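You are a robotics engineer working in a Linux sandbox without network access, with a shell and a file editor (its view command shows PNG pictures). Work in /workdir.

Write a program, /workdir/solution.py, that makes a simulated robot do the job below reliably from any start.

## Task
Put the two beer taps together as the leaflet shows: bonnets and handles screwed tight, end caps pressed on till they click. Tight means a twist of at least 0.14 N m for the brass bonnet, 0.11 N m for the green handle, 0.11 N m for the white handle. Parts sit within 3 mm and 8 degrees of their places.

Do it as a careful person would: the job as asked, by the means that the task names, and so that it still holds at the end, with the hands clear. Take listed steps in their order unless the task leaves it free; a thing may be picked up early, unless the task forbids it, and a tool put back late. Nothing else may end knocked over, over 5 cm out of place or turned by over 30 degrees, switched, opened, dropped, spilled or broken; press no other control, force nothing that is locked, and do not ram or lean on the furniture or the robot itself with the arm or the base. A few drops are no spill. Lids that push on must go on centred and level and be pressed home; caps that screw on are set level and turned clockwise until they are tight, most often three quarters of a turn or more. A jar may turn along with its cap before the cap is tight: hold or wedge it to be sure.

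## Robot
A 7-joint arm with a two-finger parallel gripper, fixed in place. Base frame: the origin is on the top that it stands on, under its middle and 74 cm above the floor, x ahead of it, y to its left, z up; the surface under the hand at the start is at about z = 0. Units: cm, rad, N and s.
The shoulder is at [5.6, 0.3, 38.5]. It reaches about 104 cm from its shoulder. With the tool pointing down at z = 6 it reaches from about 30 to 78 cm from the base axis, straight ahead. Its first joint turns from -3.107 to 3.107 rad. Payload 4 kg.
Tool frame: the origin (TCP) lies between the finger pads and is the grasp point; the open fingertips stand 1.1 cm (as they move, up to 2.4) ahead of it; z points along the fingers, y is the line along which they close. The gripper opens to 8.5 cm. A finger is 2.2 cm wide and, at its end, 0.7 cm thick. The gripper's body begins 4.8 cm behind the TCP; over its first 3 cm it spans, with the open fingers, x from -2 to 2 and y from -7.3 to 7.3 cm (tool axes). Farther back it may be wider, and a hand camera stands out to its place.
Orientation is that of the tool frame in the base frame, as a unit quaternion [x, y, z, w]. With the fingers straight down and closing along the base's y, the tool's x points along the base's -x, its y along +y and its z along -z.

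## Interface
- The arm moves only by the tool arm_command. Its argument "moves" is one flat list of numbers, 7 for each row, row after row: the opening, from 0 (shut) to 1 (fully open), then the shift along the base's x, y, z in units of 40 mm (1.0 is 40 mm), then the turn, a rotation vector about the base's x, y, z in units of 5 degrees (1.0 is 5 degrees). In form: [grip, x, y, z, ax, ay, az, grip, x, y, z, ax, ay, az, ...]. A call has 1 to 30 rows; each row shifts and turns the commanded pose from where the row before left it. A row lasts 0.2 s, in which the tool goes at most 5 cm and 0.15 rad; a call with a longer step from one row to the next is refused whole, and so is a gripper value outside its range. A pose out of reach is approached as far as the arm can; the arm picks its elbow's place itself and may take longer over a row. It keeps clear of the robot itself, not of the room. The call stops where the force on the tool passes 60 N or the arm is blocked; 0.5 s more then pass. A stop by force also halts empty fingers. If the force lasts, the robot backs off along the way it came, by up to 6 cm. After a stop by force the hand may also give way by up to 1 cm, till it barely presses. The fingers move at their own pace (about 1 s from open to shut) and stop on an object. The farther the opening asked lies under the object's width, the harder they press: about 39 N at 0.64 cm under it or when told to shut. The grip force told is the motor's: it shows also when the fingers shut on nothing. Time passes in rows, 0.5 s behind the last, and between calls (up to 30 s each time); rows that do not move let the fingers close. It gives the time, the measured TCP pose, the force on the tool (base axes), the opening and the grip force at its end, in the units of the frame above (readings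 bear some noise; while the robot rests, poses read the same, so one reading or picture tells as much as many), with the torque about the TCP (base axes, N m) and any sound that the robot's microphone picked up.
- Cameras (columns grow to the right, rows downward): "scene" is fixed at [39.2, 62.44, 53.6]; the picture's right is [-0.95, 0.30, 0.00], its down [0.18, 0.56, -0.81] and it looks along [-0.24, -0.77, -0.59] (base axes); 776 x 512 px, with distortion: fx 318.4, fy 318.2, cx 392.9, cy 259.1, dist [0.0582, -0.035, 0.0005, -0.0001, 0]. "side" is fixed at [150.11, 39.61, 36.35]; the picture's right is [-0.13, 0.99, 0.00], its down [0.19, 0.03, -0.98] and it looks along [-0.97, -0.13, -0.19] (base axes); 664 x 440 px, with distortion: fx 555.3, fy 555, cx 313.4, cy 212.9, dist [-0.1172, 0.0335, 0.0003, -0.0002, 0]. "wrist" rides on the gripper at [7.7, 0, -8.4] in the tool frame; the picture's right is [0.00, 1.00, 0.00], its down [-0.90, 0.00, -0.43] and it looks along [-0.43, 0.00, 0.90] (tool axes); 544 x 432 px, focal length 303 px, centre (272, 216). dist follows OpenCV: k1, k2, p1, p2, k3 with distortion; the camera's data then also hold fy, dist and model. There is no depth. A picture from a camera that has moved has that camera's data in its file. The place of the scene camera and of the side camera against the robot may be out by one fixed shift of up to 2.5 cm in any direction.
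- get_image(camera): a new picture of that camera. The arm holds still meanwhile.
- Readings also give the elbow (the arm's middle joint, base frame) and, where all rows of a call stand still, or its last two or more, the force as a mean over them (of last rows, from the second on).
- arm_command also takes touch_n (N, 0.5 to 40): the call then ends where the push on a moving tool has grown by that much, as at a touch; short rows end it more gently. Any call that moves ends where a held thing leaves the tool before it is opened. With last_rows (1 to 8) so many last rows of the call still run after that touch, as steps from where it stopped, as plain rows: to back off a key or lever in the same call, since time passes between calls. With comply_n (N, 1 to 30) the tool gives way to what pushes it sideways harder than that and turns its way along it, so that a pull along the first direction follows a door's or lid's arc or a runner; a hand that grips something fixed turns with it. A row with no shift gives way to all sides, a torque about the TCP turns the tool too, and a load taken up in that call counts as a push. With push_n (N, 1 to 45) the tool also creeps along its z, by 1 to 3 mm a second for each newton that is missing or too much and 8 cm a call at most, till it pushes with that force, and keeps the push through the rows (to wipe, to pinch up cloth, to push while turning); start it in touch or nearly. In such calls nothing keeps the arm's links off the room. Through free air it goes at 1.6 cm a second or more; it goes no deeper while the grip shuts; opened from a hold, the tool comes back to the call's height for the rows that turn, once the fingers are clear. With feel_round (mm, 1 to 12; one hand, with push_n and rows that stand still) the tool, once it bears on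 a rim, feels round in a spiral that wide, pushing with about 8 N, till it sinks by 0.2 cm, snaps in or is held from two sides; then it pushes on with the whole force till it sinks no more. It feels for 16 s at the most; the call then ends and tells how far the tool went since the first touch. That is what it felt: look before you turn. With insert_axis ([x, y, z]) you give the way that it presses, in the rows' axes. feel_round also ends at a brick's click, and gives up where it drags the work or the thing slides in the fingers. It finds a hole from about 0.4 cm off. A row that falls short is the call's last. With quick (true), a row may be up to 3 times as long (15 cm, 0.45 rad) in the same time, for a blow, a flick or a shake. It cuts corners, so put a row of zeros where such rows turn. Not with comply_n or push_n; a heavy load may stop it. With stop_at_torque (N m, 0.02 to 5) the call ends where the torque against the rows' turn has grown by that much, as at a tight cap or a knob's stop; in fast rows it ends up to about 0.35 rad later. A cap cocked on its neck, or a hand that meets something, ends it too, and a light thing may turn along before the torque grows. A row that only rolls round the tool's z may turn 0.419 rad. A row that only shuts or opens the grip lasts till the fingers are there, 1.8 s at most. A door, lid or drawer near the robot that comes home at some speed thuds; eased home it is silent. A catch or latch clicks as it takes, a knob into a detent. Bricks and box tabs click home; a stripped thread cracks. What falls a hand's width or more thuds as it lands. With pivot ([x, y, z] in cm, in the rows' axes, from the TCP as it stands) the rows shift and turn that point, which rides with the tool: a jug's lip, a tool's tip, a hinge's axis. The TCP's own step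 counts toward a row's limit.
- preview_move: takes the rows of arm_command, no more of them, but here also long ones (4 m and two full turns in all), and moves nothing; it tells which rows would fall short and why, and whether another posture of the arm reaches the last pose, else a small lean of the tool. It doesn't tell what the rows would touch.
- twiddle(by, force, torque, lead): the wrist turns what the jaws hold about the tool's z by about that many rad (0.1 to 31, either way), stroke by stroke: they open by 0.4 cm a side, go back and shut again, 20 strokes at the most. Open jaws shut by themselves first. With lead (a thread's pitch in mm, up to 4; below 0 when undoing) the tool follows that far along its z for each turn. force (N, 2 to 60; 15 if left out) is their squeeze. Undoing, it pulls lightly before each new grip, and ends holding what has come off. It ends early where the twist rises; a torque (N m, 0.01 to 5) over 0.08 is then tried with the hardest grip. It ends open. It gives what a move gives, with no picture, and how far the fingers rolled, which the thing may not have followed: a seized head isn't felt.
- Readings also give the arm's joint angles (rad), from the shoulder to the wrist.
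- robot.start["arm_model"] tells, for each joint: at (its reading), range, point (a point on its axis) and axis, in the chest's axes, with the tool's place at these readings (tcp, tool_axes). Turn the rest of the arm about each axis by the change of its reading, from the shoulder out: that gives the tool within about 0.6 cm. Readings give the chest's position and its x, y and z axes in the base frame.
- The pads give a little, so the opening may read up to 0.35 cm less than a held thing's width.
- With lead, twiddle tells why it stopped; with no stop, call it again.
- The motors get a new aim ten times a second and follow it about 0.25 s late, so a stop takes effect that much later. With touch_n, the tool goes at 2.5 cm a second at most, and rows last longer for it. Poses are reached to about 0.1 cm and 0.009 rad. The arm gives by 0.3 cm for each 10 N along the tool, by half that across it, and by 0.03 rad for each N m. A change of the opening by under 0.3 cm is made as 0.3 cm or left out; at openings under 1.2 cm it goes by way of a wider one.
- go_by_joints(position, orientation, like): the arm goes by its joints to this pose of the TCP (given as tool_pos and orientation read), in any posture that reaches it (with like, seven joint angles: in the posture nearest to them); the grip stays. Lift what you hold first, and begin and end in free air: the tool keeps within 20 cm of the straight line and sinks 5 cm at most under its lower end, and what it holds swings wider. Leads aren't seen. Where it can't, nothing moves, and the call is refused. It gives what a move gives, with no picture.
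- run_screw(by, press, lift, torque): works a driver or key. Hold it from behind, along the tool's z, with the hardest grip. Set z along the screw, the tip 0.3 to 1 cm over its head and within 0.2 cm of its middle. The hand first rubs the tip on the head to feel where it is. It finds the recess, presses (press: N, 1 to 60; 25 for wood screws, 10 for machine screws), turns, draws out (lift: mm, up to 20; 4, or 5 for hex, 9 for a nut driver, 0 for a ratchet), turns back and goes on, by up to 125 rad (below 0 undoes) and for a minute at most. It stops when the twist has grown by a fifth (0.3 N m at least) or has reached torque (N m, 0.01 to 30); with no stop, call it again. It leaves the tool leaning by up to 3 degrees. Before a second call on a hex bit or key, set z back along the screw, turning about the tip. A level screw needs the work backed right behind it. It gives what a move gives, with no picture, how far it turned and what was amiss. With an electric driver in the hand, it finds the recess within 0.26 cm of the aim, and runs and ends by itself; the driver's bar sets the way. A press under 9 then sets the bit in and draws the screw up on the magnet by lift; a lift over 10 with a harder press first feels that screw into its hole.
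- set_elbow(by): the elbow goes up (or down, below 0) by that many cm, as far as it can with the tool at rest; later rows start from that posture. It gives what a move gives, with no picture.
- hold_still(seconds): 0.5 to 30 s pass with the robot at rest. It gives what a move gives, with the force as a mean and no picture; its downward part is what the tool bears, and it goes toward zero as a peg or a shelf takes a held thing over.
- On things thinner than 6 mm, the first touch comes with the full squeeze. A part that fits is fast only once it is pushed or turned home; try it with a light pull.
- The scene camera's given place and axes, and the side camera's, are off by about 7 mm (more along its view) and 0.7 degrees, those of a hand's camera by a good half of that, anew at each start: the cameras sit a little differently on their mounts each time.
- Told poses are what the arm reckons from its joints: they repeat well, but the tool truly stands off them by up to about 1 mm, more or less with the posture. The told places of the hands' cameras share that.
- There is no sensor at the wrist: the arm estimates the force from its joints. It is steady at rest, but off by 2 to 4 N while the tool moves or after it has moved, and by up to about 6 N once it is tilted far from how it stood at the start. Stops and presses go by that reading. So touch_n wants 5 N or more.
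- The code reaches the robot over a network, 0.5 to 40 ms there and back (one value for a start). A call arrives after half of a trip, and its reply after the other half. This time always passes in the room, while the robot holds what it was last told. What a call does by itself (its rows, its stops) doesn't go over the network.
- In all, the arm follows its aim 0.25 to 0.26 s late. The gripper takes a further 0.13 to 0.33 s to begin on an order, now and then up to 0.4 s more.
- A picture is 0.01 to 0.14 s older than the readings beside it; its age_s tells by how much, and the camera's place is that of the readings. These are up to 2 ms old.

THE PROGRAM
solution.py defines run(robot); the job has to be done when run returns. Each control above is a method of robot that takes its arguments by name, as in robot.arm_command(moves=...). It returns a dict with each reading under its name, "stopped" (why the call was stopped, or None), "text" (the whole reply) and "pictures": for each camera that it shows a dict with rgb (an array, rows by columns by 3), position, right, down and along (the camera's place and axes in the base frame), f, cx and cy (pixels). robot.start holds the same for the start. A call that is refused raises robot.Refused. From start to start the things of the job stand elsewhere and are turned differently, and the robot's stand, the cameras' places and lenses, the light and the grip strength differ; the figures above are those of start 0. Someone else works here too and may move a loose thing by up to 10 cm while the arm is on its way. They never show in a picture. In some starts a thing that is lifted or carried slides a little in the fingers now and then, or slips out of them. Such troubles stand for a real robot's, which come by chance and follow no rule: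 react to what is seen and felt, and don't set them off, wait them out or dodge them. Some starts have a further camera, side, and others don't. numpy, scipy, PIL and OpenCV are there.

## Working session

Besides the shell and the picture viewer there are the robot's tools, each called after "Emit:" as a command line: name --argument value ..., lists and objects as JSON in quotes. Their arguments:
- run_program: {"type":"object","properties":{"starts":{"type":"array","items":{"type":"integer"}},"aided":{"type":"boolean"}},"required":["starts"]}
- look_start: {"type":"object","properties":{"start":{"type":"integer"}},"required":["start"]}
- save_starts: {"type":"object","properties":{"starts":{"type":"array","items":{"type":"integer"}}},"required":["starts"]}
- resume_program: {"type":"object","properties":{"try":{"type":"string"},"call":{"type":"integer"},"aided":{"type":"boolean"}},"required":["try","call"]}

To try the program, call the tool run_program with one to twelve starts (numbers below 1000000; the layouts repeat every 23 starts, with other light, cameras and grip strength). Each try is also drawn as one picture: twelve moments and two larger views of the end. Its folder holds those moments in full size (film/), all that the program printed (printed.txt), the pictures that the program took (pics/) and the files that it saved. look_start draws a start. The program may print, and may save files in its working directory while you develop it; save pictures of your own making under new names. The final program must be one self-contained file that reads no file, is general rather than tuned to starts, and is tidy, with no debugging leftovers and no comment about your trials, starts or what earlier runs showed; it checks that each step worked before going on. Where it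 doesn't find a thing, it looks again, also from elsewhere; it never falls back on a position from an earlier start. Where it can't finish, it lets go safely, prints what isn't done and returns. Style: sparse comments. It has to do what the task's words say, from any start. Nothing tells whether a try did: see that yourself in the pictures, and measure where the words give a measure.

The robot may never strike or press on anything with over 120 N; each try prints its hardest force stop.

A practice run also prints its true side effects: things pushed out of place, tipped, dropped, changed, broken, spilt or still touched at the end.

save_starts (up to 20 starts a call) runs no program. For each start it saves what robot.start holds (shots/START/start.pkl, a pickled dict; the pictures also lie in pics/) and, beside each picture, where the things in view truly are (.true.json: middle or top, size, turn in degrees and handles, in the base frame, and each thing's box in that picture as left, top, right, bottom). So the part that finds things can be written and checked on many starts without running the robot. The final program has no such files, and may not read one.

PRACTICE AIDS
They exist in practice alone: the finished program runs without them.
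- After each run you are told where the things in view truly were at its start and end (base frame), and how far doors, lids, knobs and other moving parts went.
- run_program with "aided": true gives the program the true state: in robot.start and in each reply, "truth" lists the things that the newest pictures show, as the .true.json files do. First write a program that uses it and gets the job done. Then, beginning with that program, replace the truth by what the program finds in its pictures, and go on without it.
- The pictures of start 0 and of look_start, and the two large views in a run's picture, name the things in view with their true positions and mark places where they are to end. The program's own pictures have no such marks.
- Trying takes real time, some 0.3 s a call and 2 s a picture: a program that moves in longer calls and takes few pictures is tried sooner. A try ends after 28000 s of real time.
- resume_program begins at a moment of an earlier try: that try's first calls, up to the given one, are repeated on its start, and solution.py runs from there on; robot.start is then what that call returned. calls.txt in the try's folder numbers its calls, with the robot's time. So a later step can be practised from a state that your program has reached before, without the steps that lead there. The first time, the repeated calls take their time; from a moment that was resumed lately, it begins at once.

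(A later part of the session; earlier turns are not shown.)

View /workdir/v/a.png

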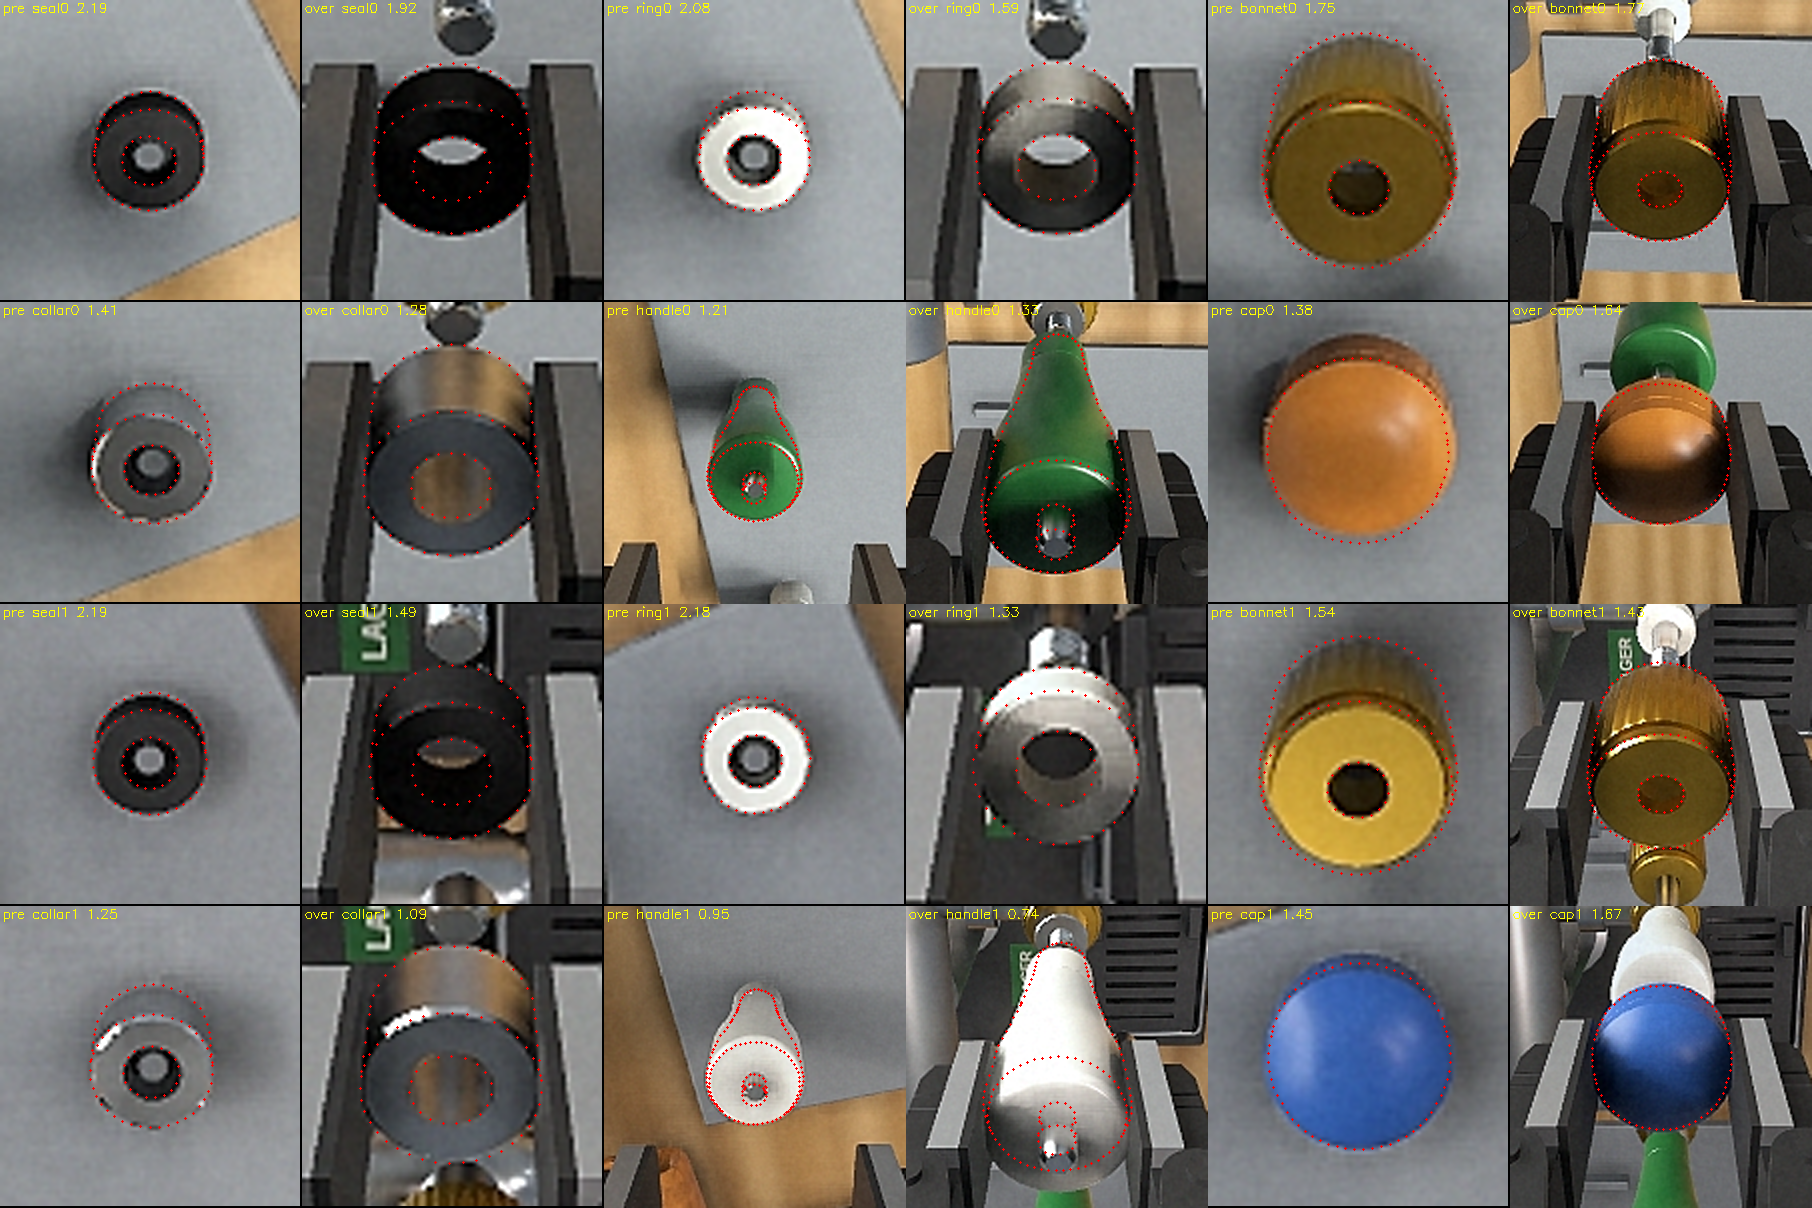

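```bash
cd /workdir && ls && cat s_arm.py
```

```text
aided.py
cal.pkl
cal0.npy
cal0.py
crop.py
dbg.py
dev.py
ds.py
geo.py
last.sh
lib0.py
lib1.py
m.py
meas.py
mont.py
off.py
pics
runs
s_arm.py
s_part.py
s_see.py
shots
solution.py
start0
t1.py
t2.py
t3.py
tab.py
tab.txt
v
zoom.py
"""Assemble the two beer taps as the leaflet shows. Lengths in cm, angles in degrees."""
from collections import namedtuple

import cv2
import numpy as np
from scipy.optimize import least_squares
from scipy.spatial.transform import Rotation

UP = np.array([0., 0., 1.])
SHOULDER = np.array([6., 0., 38.5])
WRIST_BACK = 31.0
REACH = (26.0, 71.8)
FULL_OPENING = 8.5
UPRIGHT_JOINTS = [0., 0.4, 0., 1.5, 0., 1.3, 0.]


class Trouble(Exception):
    """A step did not work."""


def norm(v):
    return np.linalg.norm(v, axis=-1)


def wrap(angle, period=360):
    return (angle + period / 2) % period - period / 2


def spin(yaw):
    c, s = np.cos(np.radians(yaw)), np.sin(np.radians(yaw))
    return np.array([[c, -s, 0], [s, c, 0], [0, 0, 1]])


def at_height(p, z):
    return np.array([p[0], p[1], z], float)


def azimuth(p):
    return np.degrees(np.arctan2(p[1] - SHOULDER[1], p[0] - SHOULDER[0]))


def tool_axes(yaw, lean=0.):
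    """Fingers down; a positive lean tips them away from the camera's side."""
    c, s = np.cos(np.radians(lean)), np.sin(np.radians(lean))
    return spin(yaw) @ np.array([[-c, 0, s], [0, 1, 0], [-s, 0, -c]])


def tip_lead(gap):
    """How far the fingertips stand ahead of the TCP at this opening."""
    return np.sqrt(32.66 - (gap / 2 - 0.6) ** 2) - 3.315


def into_reach(p, axes):
    """The nearest point at the same height that the wrist can reach."""
    wrist = p - WRIST_BACK * axes[:, 2] - SHOULDER
    flat = at_height(wrist, 0)
    low, high = np.sqrt(np.maximum(np.square(REACH) - wrist[2] ** 2, 0))
    return p + flat * (np.clip(norm(flat), low, high) / norm(flat) - 1)


class Arm:
    """Turns absolute poses (position, yaw, lean) into the robot's relative rows."""

    def __init__(self, robot):
        self.robot = robot
        self.read(robot.start)
        self.sync()
        self.opening = min(self.gap, FULL_OPENING)

    def read(self, reply):
        self.reply = reply
        self.pos = np.array(reply["tool_pos"], float)
        self.axes = Rotation.from_quat(reply["orientation"]).as_matrix()
        self.gap = reply["finger_gap"]
        self.force = np.array(reply["contact_force"], float)
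        self.stopped = reply["stopped"]

    def sync(self):
        self.aim, self.aim_axes = self.pos.copy(), self.axes.copy()
        yaw = np.degrees(np.arctan2(-self.axes[0, 1], self.axes[1, 1]))
        wound = np.degrees(self.reply["joint angles"][6]) + 180 + azimuth(self.pos)
        self.yaw = wound + wrap(yaw - wound)
        ahead = spin(-self.yaw) @ self.axes[:, 2]
        self.lean = np.degrees(np.arctan2(ahead[0], -ahead[2]))

    def go(self, *poses, step=4., turn=7., **options):
        """Move through poses (position[, yaw[, lean]]); true if the whole way was made."""
        way = []
        last = np.array([*self.aim, self.yaw, self.lean])
        for position, *angles in poses:
            goal = np.array([*position, *angles, *last[3 + len(angles):]], float)
            n = int(max(norm((goal - last)[:3]) / step, norm((goal - last)[3:]) / turn) + 0.999) or 1
            way += list(np.linspace(last, goal, n + 1)[1:])
            last = goal
        rows = []
        p0, axes0 = self.aim, self.aim_axes
        for pose in way:
            axes = tool_axes(*pose[3:])
            p = into_reach(pose[:3], axes)
            twist = Rotation.from_matrix(axes @ axes0.T).as_rotvec(degrees=True)
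            n = int(max(norm(p - p0) / 4.9, norm(twist) / 8.4)) + 1
            row = [self.opening / FULL_OPENING, *((p - p0) / 4 / n), *(twist / 5 / n)]
            rows += [(row, None)] * (n - 1) + [(row, (p, axes, *pose[3:]))]
            p0, axes0 = p, axes
        for i in range(0, len(rows), 30):
            start = self.aim
            self.read(self.robot.arm_command(moves=[float(x) for row, _ in rows[i:i + 30] for x in row], **options))
            if self.stopped or "out of reach" in self.reply["text"]:
                self.sync()
                if "lies on the row" in self.reply["text"] and norm(p0 - start) > 0:
                    line = (p0 - start) / norm(p0 - start)
                    self.aim = start + line * ((self.pos - start) @ line)
                    self.aim_axes, self.yaw, self.lean = axes0, *last[3:]
                return False
        self.aim, self.aim_axes, self.yaw, self.lean = p0, axes0, *last[3:]
        if "push_n" in options:
            self.sync()
        return True

    def shift(self, by, **options):
        return self.go((self.aim + by,), **options)

    def grip(self, opening):
        self.opening = opening
        self.read(self.robot.arm_command(moves=[opening / FULL_OPENING, 0, 0, 0, 0, 0, 0]))
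        if self.stopped:
            self.sync()

    def press(self, newtons, **options):
        """Push along the fingers with this force."""
        still = [self.opening / FULL_OPENING, 0, 0, 0, 0, 0, 0]
        self.read(self.robot.arm_command(moves=still * 6, push_n=newtons, **options))
        self.sync()

    def descend_onto(self, p, heights=(0.9, 0.3, 0.)):
        """Come down to p in stages, taking out the sideways following error on the way."""
        for height in heights:
            self.go((p + UP * height,), step=1.)
            self.aim = at_height(self.pos, self.aim[2])
```

```bash
cd /workdir && cat s_see.py s_part.py
```

```text
class Pose:
    """A place on the table: origin and turn about the vertical."""

    def __init__(self, x, y, yaw):
        self.origin, self.yaw = np.array([x, y, 0.]), yaw

    def __call__(self, *local):
        return self.origin + np.squeeze(np.array(local, float)) @ spin(self.yaw).T

    def local(self, p):
        return (p - self.origin) @ spin(self.yaw)

    def moved(self, x, y, yaw=0.):
        return Pose(*self(x, y, 0)[:2], self.yaw + yaw)


class View:
    """A hand-camera picture. `mount` is the camera's error on its mount: shift, then turn."""

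    def __init__(self, picture, mount, gap):
        rgb = cv2.GaussianBlur(picture["rgb"].astype(np.float32), (0, 0), 0.7)
        self.size = np.array(rgb.shape[1::-1])
        self.focal, self.centre = picture["f"], np.array([picture["cx"], picture["cy"]]) - 0.5
        self.told_eye = np.array(picture["position"], float)
        u, _, vt = np.linalg.svd(np.stack([picture[k] for k in ("right", "down", "along")], 1))
        self.told_axes = u @ vt
        self.set_mount(mount)
        self.rgb = rgb
        self.log = np.log(rgb + 12)
        self.clear = self.finger_mask(gap)
        gx, gy = (cv2.Sobel(self.log, cv2.CV_32F, i, 1 - i, scale=1 / 8) for i in (1, 0))
        xx, yy, xy = (gx * gx).mean(-1), (gy * gy).mean(-1), (gx * gy).mean(-1)
        strength = np.log1p(np.sqrt(xx + yy) / 0.03) / (xx + yy + 1e-4)
        self.edges = np.dstack([(xx - yy) * strength, 2 * xy * strength])

    def set_mount(self, mount):
        self.eye = self.told_eye + self.told_axes @ mount[:3]
        self.axes = self.told_axes @ Rotation.from_rotvec(mount[3:], degrees=True).as_matrix()

    def finger_mask(self, gap):
        mask = np.ones(self.size[::-1], np.float32)
        outline = np.array([[-0.1, 1.3, 0.3], [1.2, 1.3, 0.3], [2.2, 1.4, -3.2], [7.5, 1.0, -5.6],
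                            [7.5, -3, -7.0], [-0.1, -3, -7.0], [-0.1, -1.3, 0.3]])
        for side in (-1, 1):
            x, z = outline[:, 1] - 7.7, outline[:, 2] + tip_lead(gap) + 8.4
            rays = np.stack([side * (gap / 2 + outline[:, 0]), -0.904 * x - 0.427 * z], 1)
            uv = rays / (0.904 * z - 0.427 * x)[:, None] * self.focal + self.centre
            cv2.fillPoly(mask, [uv.round().astype(np.int32)], 0)
        mask = cv2.erode(mask, np.ones((11, 11)))
        mask[:3] = mask[-3:] = mask[:, :3] = mask[:, -3:] = 0
        return mask

    def project(self, points):
        d = (points - self.eye) @ self.axes
        return d[..., :2] / np.maximum(d[..., 2:], 0.1) * self.focal + self.centre

    def on_plane(self, uv, z):
        ray = np.append((np.array(uv) - self.centre) / self.focal, 1) @ self.axes.T
        return self.eye + ray * (z - self.eye[2]) / ray[2]

    def edge_match(self, points, tangents):
        """How well the picture's edges follow these 3D curve points."""
        uv = self.project(points)
        du, dv = np.moveaxis(self.project(points + 0.05 * tangents) - uv, -1, 0)
        edges = self.sample(self.edges, uv)
        return (edges[..., 0] * (dv * dv - du * du) - edges[..., 1] * 2 * du * dv) / (du * du + dv * dv + 1e-9)

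    @staticmethod
    def sample(image, uv):
        flat = uv.reshape(-1, 2).astype(np.float32)
        rows = np.resize(flat, (len(flat) // 1000 + 1, 1000, 2))
        values = cv2.remap(image, rows, None, cv2.INTER_LINEAR)
        return values.reshape(-1, *image.shape[2:])[:len(flat)].reshape(*uv.shape[:-1], *image.shape[2:])


def tint(log_rgb):
    """Brightness, warmth and greenness of log colours."""
    return log_rgb @ np.float32([[0.2, 1, -0.7], [0.2, 0, 1.4], [0.2, -1, -0.7]])


def paint(rgb):
    return tint(np.log(np.float32(rgb) + 12))


WOOD, SLATE, GREY, WHITE = (190, 145, 90), (70, 68, 64), (135, 137, 135), (225, 225, 215)
BLACK, BRASS, GREEN, ORANGE, BLUE = (42, 42, 40), (170, 135, 40), (55, 130, 65), (235, 150, 75), (65, 105, 190)

# A flat base: size, height, colour, and the marks (x, y, z, width, depth, colour) that tell its turn.
Plate = namedtuple("Plate", "name size top colour marks")
TOWER = Plate("tap tower", (22., 22.), 1.2, SLATE,
              [(-5, 2.4, 1.2, 4.4, 1.8, GREEN), (5, 2.4, 1.2, 4.4, 1.8, WHITE), (0, 7.5, 16, 15, 3, GREY)])
PARTS_BOARD = Plate("parts board", (20., 25.), 1., GREY,
                    [(7.5, -4.5, 2, 2, 2, BLUE), (2.5, -4.5, 2, 2, 2, ORANGE), (-5, 2, 3, 2.4, 2.4, BRASS),
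                     (5, 2, 3, 2.4, 2.4, BRASS), (5, 9, 7, 2, 2, GREEN)])
TRAY_BOARD = Plate("drip tray board", (21., 25.), 1., GREY, [(0, 5.95, 2.6, 16, 7, BLACK)])
PLATES = (TOWER, PARTS_BOARD, TRAY_BOARD)


def tints_at(views, points):
    """Each view's tint at the points, and a weight that favours the view from straight above."""
    tints, weights = [], []
    for view in views:
        uv = view.project(points)
        tints.append(tint(view.sample(view.log, uv)))
        weights.append(view.sample(view.clear, uv) * (view.eye[2] / norm(points - view.eye)) ** 12)
    return np.array(tints), np.array(weights)


def blend(views, points):
    tints, weights = tints_at(views, points)
    return ((tints * weights[..., None]).sum(0) / (weights.sum(0)[..., None] + 1e-9)).astype(np.float32)


def find_plate(views, plate, cell=0.5):
    """Match a drawing of the plate against a top-down mosaic of the table; returns (pose, likeness)."""
    span = np.arange(-56, 56, cell)
    x, y = np.meshgrid(span, span)
    middle = np.array([50., 10., 0.])
    mosaic = blend(views, middle + np.stack([x, y, np.ones_like(x)], -1))
    mosaic[~mosaic.any(-1)] = paint(GREY)
    mosaic[..., 1] = np.minimum(mosaic[..., 1], np.median(mosaic[..., 1]) + 0.6)
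    half = np.array(plate.size) / 2
    x, y = np.meshgrid(*(np.arange(-h - 1.5 + cell / 2, h + 1.5, cell) for h in half))
    drawing = np.tile(paint(WOOD), (*x.shape, 1))
    for cx, cy, z, width, depth, colour in [(0, 0, 0, *plate.size, plate.colour)] + plate.marks:
        if z < 10:
            drawing[(abs(x - cx) < width / 2) & (abs(y - cy) < depth / 2)] = paint(colour)
    best = (-1, None)
    for yaw in range(0, 360, 3):
        turn = cv2.getRotationMatrix2D((len(span) / 2,) * 2, yaw, 1)
        turned = cv2.warpAffine(mosaic, turn, (len(span),) * 2, borderMode=cv2.BORDER_REPLICATE)
        _, likeness, _, corner = cv2.minMaxLoc(cv2.matchTemplate(turned, drawing, cv2.TM_CCOEFF_NORMED))
        if likeness > best[0]:
            offset = span[0] + (np.array(corner) + (np.array(x.shape[::-1]) - 1) / 2) * cell
            best = (likeness, Pose(*middle[:2], yaw).moved(*offset))

    def marks_agree(pose):
        total = 0
        ground = blend(views, pose(np.random.default_rng(0).uniform(-1, 1, (200, 3)) * [*half, 0] + UP))
        for cx, cy, z, width, depth, colour in plate.marks:
            patch = np.array([[cx + width * i, cy + depth * j, z] for i in (-.3, 0, .3) for j in (-.25, .25)])
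            wanted = paint(colour) - paint(plate.colour)
            tints, weights = tints_at(views, pose(patch))
            seen = np.clip((tints - np.median(ground, 0)) @ wanted / (wanted @ wanted), 0, 1) * (weights > 0)
            total += seen.mean(1).max()
        return total

    turns = (0, 90, 180, 270) if half[0] == half[1] else (0, 180)
    return max((best[1].moved(0, 0, t) for t in turns), key=marks_agree), best[0]


def plate_outline(plate, pose, eye):
    """Points, tangents and outward normals of the plate's outline against the table, seen from eye."""
    normals = np.repeat([[1., 0, 0], [0, 1, 0], [-1, 0, 0], [0, -1, 0]], 24, 0)
    along = np.cross(UP, normals)
    local = (normals / 2 + along * np.tile(np.linspace(-.46, .46, 24), 4)[:, None]) * [*plate.size, 0]
    local[:, 2] = np.where(((pose.local(eye) - local) * normals).sum(1) < 0, plate.top, 0)
    return local, along, normals


def find_rim(view, plate, pose, reach):
    """Where the outline really lies in the picture: local points, their pixels and outward pixel normals."""
    local, along, outward = plate_outline(plate, pose, view.eye)
    uv = view.project(pose(local))
    tangent = view.project(pose(local + 0.1 * along)) - uv
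    tangent /= norm(tangent)[:, None] + 1e-9
    normal = tangent[:, ::-1] * [1, -1]
    normal *= np.sign(((view.project(pose(local + 0.1 * outward)) - uv) * normal).sum(1))[:, None]
    steps = np.arange(-reach - 4, reach + 4.1, 0.5)
    line = uv[:, None] + steps[:, None] * normal[:, None]
    rgb = sum(view.sample(view.rgb, line + k * tangent[:, None]) for k in (-2, 0, 2)) / 3
    red = rgb[..., 0] - rgb[..., 2]
    slope = red[:, 2:] - red[:, :-2]
    peak = slope[:, 7:-7].argmax(1) + 7
    row = np.arange(len(uv))
    a, b, c = (slope[row, peak + k] for k in (-1, 0, 1))
    offset = steps[peak + 1] + 0.25 * (a - c) / np.minimum(a - 2 * b + c, -1e-6)
    warmth = np.log((rgb[..., 0] + 12) / (rgb[..., 2] + 12))
    good = (b >= a) & (b >= c) & (b > 4) & (warmth[row, peak + 8] - warmth[row, peak - 6] > 0.22)
    good &= (view.sample(view.clear, line).min(1) > 0.5) & (norm(pose(local) - view.eye) < 75)
    return local[good], (uv + normal * offset[:, None])[good], normal[good]


def fit_plates(views, poses, mount, free_mount, reaches=(10, 6, 3, 2)):
    """Fit the plates' poses (and the camera mount) to their outlines; also returns each one's point count."""
    names = list(poses)
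    plates = {plate.name: plate for plate in PLATES}
    x = np.array([0., *mount, *(v for n in names for v in (*poses[n].origin[:2], poses[n].yaw))])
    start = x.copy()
    spread = np.array([1.] + ([1., 1, 1, 1, 1, 1] if free_mount else [1e-4] * 6) + [3., 3, 6] * len(names))

    def unpack(x):
        for view in views:
            view.set_mount(x[1:7])
        return {name: Pose(*x[7 + 3 * i:10 + 3 * i]) for i, name in enumerate(names)}

    def misses(x):
        now = unpack(x)
        return [((uv - view.project(now[name](local).reshape(-1, 3))) * normal).sum(1) - x[0]
                for view, name, local, uv, normal in rims]

    for reach in reaches:
        now = unpack(x)
        rims = [(view, name, *find_rim(view, plates[name], now[name], reach)) for view in views for name in names]
        x = least_squares(lambda x: np.concatenate([*misses(x), (x - start) / spread]), x, x_scale=spread,
                          loss="cauchy", f_scale=max(0.4, reach / 5)).x
    support = dict.fromkeys(names, 0)
    for rim, miss in zip(rims, misses(x)):
        support[rim[1]] += int((abs(miss) < 1).sum())
    fit_plates.dbg = (x[0], np.median(abs(np.concatenate(misses(x)))))
    return unpack(x), x[1:7], support


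# A turned part: (radius, height) profile and the radii of the holes in its lower and upper face.
Shape = namedtuple("Shape", "profile holes")
RING = Shape([(0.89, 0), (0.89, 0.8)], (0.43, 0.43))
COLLAR = Shape([(0.95, 0), (0.95, 1.4)], (0.43, 0.43))
BONNET = Shape([(1.5, 0), (1.5, 2.3), (1.4, 2.8)], (0.95, 0.45))
HANDLE = Shape([(0.75, 0), (0.8, 1.2), (1.05, 3.5), (1.4, 5.8), (1.45, 7.2), (1.33, 7.5), (0.34, 7.5), (0.34, 8.2)],
               (0.4, 0))
CAP = Shape([(1.5, 0), (1.5, 0.6), (1.39, 1.08), (1.06, 1.48), (0.57, 1.75), (0.05, 1.85)], (0.4, 0))


def shape_outline(shape, foot, axis, eye, spacing=0.15):
    """Points and tangents of the edges that the part shows to the eye."""
    profile = np.array(shape.profile, float)
    height = (eye - foot) @ axis
    towards = eye - foot - height * axis + 1e-6
    distance = norm(towards)
    frame = np.array([towards / distance, np.cross(axis, towards / distance), axis])
    faces = np.diff(profile, axis=0)[:, ::-1] * [1, -1]
    faces = np.vstack([[0, -1], faces / norm(faces)[:, None], [0, 1]])
    points, tangents = [], []

    def circle(radius, z, keep):
        angle = np.linspace(0, 2 * np.pi, int(2 * np.pi * radius / spacing) + 1, endpoint=False)
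        c, s = np.cos(angle), np.sin(angle)
        shown = keep(lambda n: n[0] * (distance * c - radius) + n[1] * (height - z) > 0)
        points.append(np.stack([radius * c, radius * s, z + 0 * c], 1)[shown])
        tangents.append(np.stack([-s, c, 0 * c], 1)[shown])

    for (radius, z), below, above in zip(profile, faces, faces[1:]):
        sharp = below @ above < 0.75
        circle(radius, z, lambda seen: (seen(below) | seen(above)) & (sharp | (seen(below) != seen(above))))
    for radius, z, face in zip(shape.holes, profile[[0, -1], 1], faces[[0, -1]]):
        if radius:
            circle(radius, z, lambda seen: seen(face))
    for start, end, face in zip(profile, profile[1:], faces[1:]):
        c = (start[0] * face[0] - face[1] * (height - start[1])) / (distance * face[0] + 1e-9)
        for s in np.sqrt(max(0, 1 - c * c)) * np.array([-1, 1]) if abs(c) < 1 else ():
            a, b = (np.array([r * c, r * s, z]) for r, z in (start, end))
            n = int(norm(b - a) * abs(s) * distance / norm(eye - foot) / spacing) + 1
            points.append(a + (b - a) * (np.arange(n)[:, None] + 0.5) / n)
            tangents.append(np.tile((b - a) / norm(b - a), (n, 1)))
    points, tangents = np.vstack(points), np.vstack(tangents)
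    sight = np.array([distance, 0, height]) - points
    probe = points[:, None] + (sight / norm(sight)[:, None])[:, None] * np.linspace(0.3, 7, 16)[:, None]
    inside = norm(probe[..., :2]) < np.interp(probe[..., 2], profile[:, 1], profile[:, 0], 0, 0) - 0.06
    shown = ~inside.any(1)
    return foot + points[shown] @ frame, tangents[shown] @ frame


def grid_search(score, spans, steps, rounds=2):
    """The offsets within +-spans that score best, refined around the best; also returns that score."""
    best, steps, spans = np.zeros(len(spans)), np.array(steps, float), np.array(spans, float)
    for _ in range(rounds + 1):
        axes = [np.arange(-round(span / step), round(span / step) + 1) * step for span, step in zip(spans, steps)]
        trials = best + np.stack(np.meshgrid(*axes), -1).reshape(-1, len(spans))
        scores = np.concatenate([score(trials[i:i + 2000]) for i in range(0, len(trials), 2000)])
        best, spans, steps = trials[scores.argmax()], np.minimum(steps, spans), steps / 3
    return best, scores.max()


def fit_shape(views, shape, foot, axis, directions, spans, step=0.1, masked=True):
    """Slide the part's outline along the directions until it fits; returns its foot and the fit's strength."""
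    outlines = [shape_outline(shape, foot, axis, view.eye) for view in views]

    def score(trials):
        total = 0
        for view, (points, tangents) in zip(views, outlines):
            moved = points + (trials @ directions)[:, None]
            match = view.edge_match(moved, tangents)
            total += (match * view.sample(view.clear, view.project(moved)) if masked else match).mean(1)
        return total / len(views)

    offsets, strength = grid_search(score, spans, [step] * len(spans))
    return foot + offsets @ directions, strength
```

```bash
cd /workdir && cat aided.py; cat m.py
```

```text
import pickle
LOG=open('log.txt','w')
def print(*a): LOG.write(' '.join(map(str,a))+'\n'); LOG.flush()
np.set_printoptions(precision=2,suppress=True,linewidth=200)
class Frame:
    def __init__(s,x,y,yaw): s.o=np.array([x,y,0.]); s.yaw=yaw
    def __call__(s,*L): return s.o+spin(s.yaw)@np.array(L,float)
    def local(s,p): return spin(-s.yaw)@(np.array(p)-s.o)
SLOTS={'seal':[(-7.5,-10),(-2.5,-10)],'ring':[(2.5,-10),(7.5,-10)],'bonnet':[(-5,2),(5,2)],'collar':[(-7.5,-4.5),(-2.5,-4.5)],'handle':[(5,9),(-5,9)],'cap':[(2.5,-4.5),(7.5,-4.5)]}
NAMES={'seal':['rubber seal']*2,'ring':['friction ring']*2,'bonnet':['brass bonnet']*2,'collar':['steel collar']*2,'handle':['green handle','white handle'],'cap':['orange end cap','blue end cap']}
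SPEC={'seal':(1.8,.8,.15,17.7),'ring':(1.8,.8,.15,18.5),'bonnet':(3,2.8,.9,17.5),'collar':(1.9,1.4,.3,19.8),'handle':(2.9,8.2,5.4,21.65),'cap':(3,1.85,.2,28.7)}
class Job:
    def __init__(s,robot):
        s.r=robot; s.a=Arm(robot); s.meta=[]; s.sky=22.4; s.known={}; s.hang=2.4
    def look(s,tag):
        o=s.r.get_image(camera='wrist'); a=s.a; s.truth=o['truth']
        s.meta.append(dict(tag=tag,pos=a.pos,axes=a.axes,gap=a.gap,truth=o['truth'],cam={k:v for k,v in o['pictures']['wrist'].items() if k!='rgb'}))
        for t in s.truth:
            if t['name'] in('tap tower','tap parts board','drip tray board','orange t-shirt','tap leaflet') and t.get('centre'):
                k=s.known.get(t['name'])
                if k and norm(np.array(k['centre'])-t['centre'])>.25: print('!! MOVED',tag,t['name'],k['centre'],k['yaw'],t['centre'],t['yaw'])
            s.known[t['name']]=t
    def thing(s,name,near):
        c=[t for t in s.truth if t['name']==name]
        return min(c,key=lambda t:norm(np.array(t['centre'])-near)) if c else None
    def frame(s,name): t=s.known[name]; return Frame(*t['centre'][:2],t['yaw'])
    def log(s,*t): a=s.a; print(int(a.reply['clock']),*t,'gap',a.gap,'F',a.force,'el %.0f q7 %.1f'%(a.reply['elbow'][2],a.reply['joint angles'][6]),(a.stopped or '')[:50],a.reply.get('heard') or '')
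    def go(s,*p,**k):
        ok=s.a.go(*p,**k)
        if (not ok and 'touch_n' not in k) or s.a.reply.get('heard'): print('!! GO',s.a.pos,s.a.reply['text'].split('chest axes')[1][54:200].replace('\n',' '))
        return ok
    def travel(s,p,yaw,lean=0):
        a=s.a; z=s.sky+1.5+s.hang
        return s.go((at_height(a.aim,max(z,a.aim[2])),),(at_height(p,max(z,p[2])),yaw,lean),(p,))
    def polar(s,r,az,z): return at_height(SHOULDER,z)+spin(az)[:,0]*r
    def survey(s):
        a=s.a; a.go((at_height(a.aim,40),))
        p=s.polar(36,-20,40); j=list(UPRIGHT_JOINTS); j[0]=np.radians(-20)
        try: a.read(s.r.go_by_joints(position=list(p),orientation=list(Rotation.from_matrix(tool_axes(160)).as_quat()),like=j)); a.sync()
        except s.r.Refused as e: print('!! refused',e)
        print(a.reply['joint angles'],a.pos,a.yaw)
        for r,az in((32,-20),(46,10),(60,30)):
            s.go((s.polar(r,az,40),az+180,-12)); s.look('survey')
        T=s.frame('tap tower')
        for rel in (310,225,135,50):
            p=T(0,-2,32); s.go((p,azimuth(p)+rel,0)); s.look('calib')
    def feel(s):
        a=s.a; T=s.T=s.frame('tap tower'); s.stems=[]; a.opening=2.4
        for x,ys in((-5,(90,180)),(5,(180,90))):
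            S=T(x,-.5,0); S0=S
            s.travel(S+UP*26,T.yaw+ys[0])
            for dy in ys:
                s.go((S+UP*22,T.yaw+dy,0)); a.grip(.2); u=spin(T.yaw+dy)[:,1]; S=S+u*((a.pos-S)@u); g=a.gap; a.grip(2.4)
            s.stems.append(S); print('stem',S,S-S0,g)
        d=s.stems[1]-s.stems[0]; print('span',norm(d),np.degrees(np.arctan2(d[1],d[0])),T.yaw)
    def held(s,tag,name):
        a=s.a; s.look(tag); t=s.thing(name,a.pos)
        if t is None: s.log('!! unseen',tag); return
        rel=a.axes.T@(np.array(t['centre'])-a.pos); r=np.r_[rel,t['tilt']-abs(a.lean-s.lean0)]
        s.rel=rel
        if norm((r-s.rel0)[:3])>.2 or abs(r[3])>2 or a.gap<s.gap0-.1: print('!! SLID' if a.gap>s.gap0-.2 else '!! LOST',tag,'d',r-s.rel0,t['centre'],t['yaw'],t['tilt'],s.gap0,a.gap)
        return t
    def tray(s,name):
        a=s.a; t=s.known[name]; P=Frame(*t['centre'][:2],wrap(t['yaw']-45,180)+45); pan=name=='drip pan'
        s.hang=4; a.opening=8.5
        s.travel(P(0,0,18)+spin(P.yaw)[:,1]*-4,P.yaw+90,10); s.look('pre '+name); t2=s.known[name]
        if t2['centre']!=t['centre']: print('!! MOVED',name,t['centre'],t['yaw'],t2['centre'],t2['yaw'])
        t=t2; P=Frame(*t['centre'][:2],wrap(t['yaw']-45,180)+45)
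        dy,lean,y,z,gap,op=(180,0,-4.13,.9,.27,2.) if pan else (90,15,-3.32,1.,2.2,3.6)
        a.opening=op; s.lean0=lean; tcp=lambda p,yaw:p-tool_axes(yaw,lean)[:,2]*tip_lead(gap)
        p=tcp(P(0,y,t['foot_top_z'][0]+z),P.yaw+dy)
        s.go((p+UP*6,P.yaw+dy,lean)); s.look('hover '+name)
        t2=s.known[name]
        if t2['centre']!=t['centre']: print('!! MOVED2',name,t['centre'],t['yaw'],t2['centre'],t2['yaw'])
        a.descend_onto(p); a.grip(max(0,gap-.8)); s.gap0=a.gap; s.rel0=np.r_[a.axes.T@(t['centre']-a.pos),0]; s.go((a.aim+UP*5,),step=2); s.held('lift '+name,name)
        if a.gap<s.gap0-.2: return False
        T=s.frame('tap tower'); q=tcp(T(0,-5.75+y,(1.2 if pan else 2.9)+z),T.yaw+dy)
        s.go((q+spin(T.yaw)@[0,-6,4.2],T.yaw+dy),(q+UP*2,)); s.held('over '+name,name)
        if a.gap<s.gap0-.2: return False
        if norm(s.rel-s.rel0[:3])>.2: q=q-a.axes@(s.rel-s.rel0[:3])
        a.descend_onto(q+UP*.8,(.5,0)); s.go((q-UP*.5,),step=.3,touch_n=6); h=a.pos[2]-q[2]; a.grip(op-.3); s.go((a.aim+UP*3,),(a.aim+spin(T.yaw)@[0,-6,8],)); a.grip(8.5)
        s.go((T(0,-14,18),T.yaw+90,10)); s.look('done '+name); t=s.known[name]; s.log(name,'%.2f'%h,T.local(t['centre']),t['yaw']-T.yaw,t['tilt']); return True
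    def part(s,kind,i):
        a=s.a; B=s.frame('tap parts board'); name=NAMES[kind][i]; dia,ht,up,seat=SPEC[kind]
        P=B(*SLOTS[kind][i],1); a.opening=dia+1.4; s.hang=2.4
        for tr in range(3):
            yaw=135 if kind=='bonnet' else azimuth(P)+180; lean=0
            while norm(into_reach(q:=P+UP*up-tool_axes(yaw,lean)[:,2]*tip_lead(dia),tool_axes(yaw,lean))-q)>0 and lean>-25 and kind!='bonnet': lean-=1
            p=P+UP*(up+.02*-lean)-tool_axes(yaw,lean)[:,2]*tip_lead(dia)
            (s.travel if tr==0 else lambda *x:s.go(x))(p+UP*7,yaw,lean); s.look(f'pre {kind}{i}')
            t=s.thing(name,P)
            if t is None: raise Trouble('unseen '+name)
            Q=at_height(t['centre'],t['foot_top_z'][0])
            if norm(Q-P)<.3: break
            print('!! MOVED',name,P,Q,t['tilt']); P=Q
            if 10<t['tilt']<170: raise Trouble('lying '+name)
        s.lean0=lean; a.descend_onto(p); a.grip(dia-.7); s.gap0=a.gap; rel=a.axes.T@(P-a.pos); s.hang=max(2.4,a.pos[2]-1)+1; s.rel0=np.r_[a.axes.T@(P+UP*ht/2-a.pos),0]
        s.go((a.aim+UP*5,),step=2); s.held(f'lift {kind}{i}',name)
        if a.gap<s.gap0-.3: return False
        S=s.stems[i]; yt=s.T.yaw+180; top=29.4 if kind=='cap' else 22.4
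        A=lambda yaw:-(tool_axes(yaw,lean)@rel)
        s.travel(S+UP*(top+2)+A(yt),yt,lean); s.held(f'over {kind}{i}',name)
        if a.gap<s.gap0-.3:
            for c in('scene','side'):
                try: o=s.r.get_image(camera=c); print([(t['name'],t['centre'],t['tilt']) for t in o['truth'] if t['name']==name])
                except s.r.Refused: pass
            raise Trouble('dropped '+name)
        if norm(s.rel-s.rel0[:3])>.2: rel=rel+s.rel-s.rel0[:3]
        a.descend_onto(S+UP*(top+.2)+A(yt)); off=A(yt)[2]; bottom=lambda:a.pos[2]-off; n=0; yaw=yt
        if kind=='seal':
            while bottom()>20.6 and n<14:
                yaw=yt+(25 if n%2 else -25); e=at_height(a.pos-S-A(a.yaw),0); n+=1
                a.aim=a.aim+e*.6
                s.go((at_height(S+A(yaw),a.pos[2]-1.0-.05*n),yaw),step=.3)
            s.go((S+UP*(seat-1)+A(yaw),),step=.5)
        else:
            s.go((S+UP*(seat-.6)+A(yt),),step=.3,touch_n=7); b0=bottom()
            if kind=='cap' or bottom()>seat+.3:
                a.press(30 if kind=='cap' else 10,feel_round=2); s.log('  feel from %.2f'%b0,a.pos-S-A(yt))
        b=bottom()
        if kind in('bonnet','handle'):
            tot=0
            for k in range(3):
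                a.read(s.r.twiddle(by=28,force=20,torque=.25 if kind=='bonnet' else .19,lead=1.25)); a.sync(); a.opening=a.gap; tot+=a.reply['fingers rolled']
                if a.stopped: break
            n=tot
        else:
            a.grip(dia+1.2)
            if kind in('seal','ring'):
                z=seat+ht+tip_lead(1.2); s.go((S+UP*(z+1.2),yt,0)); a.grip(1.2); s.go((S+UP*(z-1),),step=.3,touch_n=18); n=(n,round(a.pos[2]-z,2)); s.go((S+UP*(z+1),)); a.grip(3)
        s.sky=max(s.sky,{'handle':29.4,'cap':30.6}.get(kind,0)); s.hang=2.4; s.log(kind,i,'lean',lean,'b %.2f %.2f'%(b,bottom()),'n',n)
        s.go((at_height(a.aim,s.sky+4),),(S+UP*(s.sky+4),yt,0)); s.look(f'done {kind}{i}'); t=s.thing(name,S+UP*seat)
        print('    ->',t and (np.array(t['centre'])-S,t['tilt'])); return True
def run(robot):
    j=Job(robot)
    try:
        j.survey()
        for n in('drip pan','drip grid'): any(j.tray(n) for _ in range(4))
        j.feel()
        for kind in SPEC:
            for i in (0,1): any(j.part(kind,i) for _ in range(4))
    except Trouble as e: print('!! TROUBLE',e)
    finally: pickle.dump(j.meta,open('meta.pkl','wb'))
def run(robot):
    j=Job(robot); a=j.a; j.survey(); B=j.frame('tap parts board'); T=j.frame('tap tower')
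    def tr(name,near): j.truth=a.reply['truth']; return j.thing(name,near)
    for rep in range(3):
      for kind,i in (('cap',0),('seal',0),('bonnet',0),('collar',0),('handle',1),('ring',0),('cap',1)):
        name=NAMES[kind][i]; dia,ht,up,seat=SPEC[kind]; P=B(*SLOTS[kind][i],1); a.opening=dia+1.4; j.hang=2.4
        yaw=135 if kind=='bonnet' else azimuth(P)+180; lean=-8 if (kind,i) in(('ring',0),('cap',1)) else 0
        j.sky=9; j.travel(P+UP*(up+9),yaw,lean); j.look('pre'); t=j.thing(name,P)
        if t is None or t['tilt']>10 or norm(at_height(t['centre'],1)-P)>2: print('skip',name,t and (t['centre'],t['tilt'])); continue
        P=at_height(t['centre'],1); p=P+UP*(up+.02*-lean)-tool_axes(yaw,lean)[:,2]*tip_lead(dia)
        a.descend_onto(p); a.grip(dia-.7); g0=a.gap; t=tr(name,a.pos); r0=a.axes.T@(t['centre']-a.pos); t0=a.reply['clock']; last=np.zeros(3); off=a.pos[2]-1; lost=False
        S=T(-5,-.5,25+off); way=[p+UP*2,p+UP*5,p+UP*12,at_height(p,S[2]),(at_height(p,S[2])+S)/2,S,(at_height(p,S[2])+S)/2,at_height(p,S[2]),p+UP*12,p+UP*3]
        for k,q in enumerate(way):
            a.go((q,),step=2 if k<2 else 4); t=tr(name,a.pos)
            if t is None: print(rep,name,'unseen'); lost=True; break
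            d=a.axes.T@(t['centre']-a.pos)-r0
            if norm(d-last)>.2 or a.stopped:
                print(rep,name,'leg',k,'t %.1f'%(a.reply['clock']-t0),'d',d,'tilt',t['tilt'],'gap',g0,a.gap,t['centre'],(a.stopped or '')[:40]); last=d; j.look('slid '+name)
            if a.gap<g0-.4: lost=True; break
        if not lost:
            a.descend_onto(p+UP*1.5-a.axes@last,(.5,0)); a.shift(-UP*2,step=.3,touch_n=6)
        a.grip(dia+1.4); a.shift(UP*8)
    pickle.dump(j.meta,open('meta.pkl','wb'))
```

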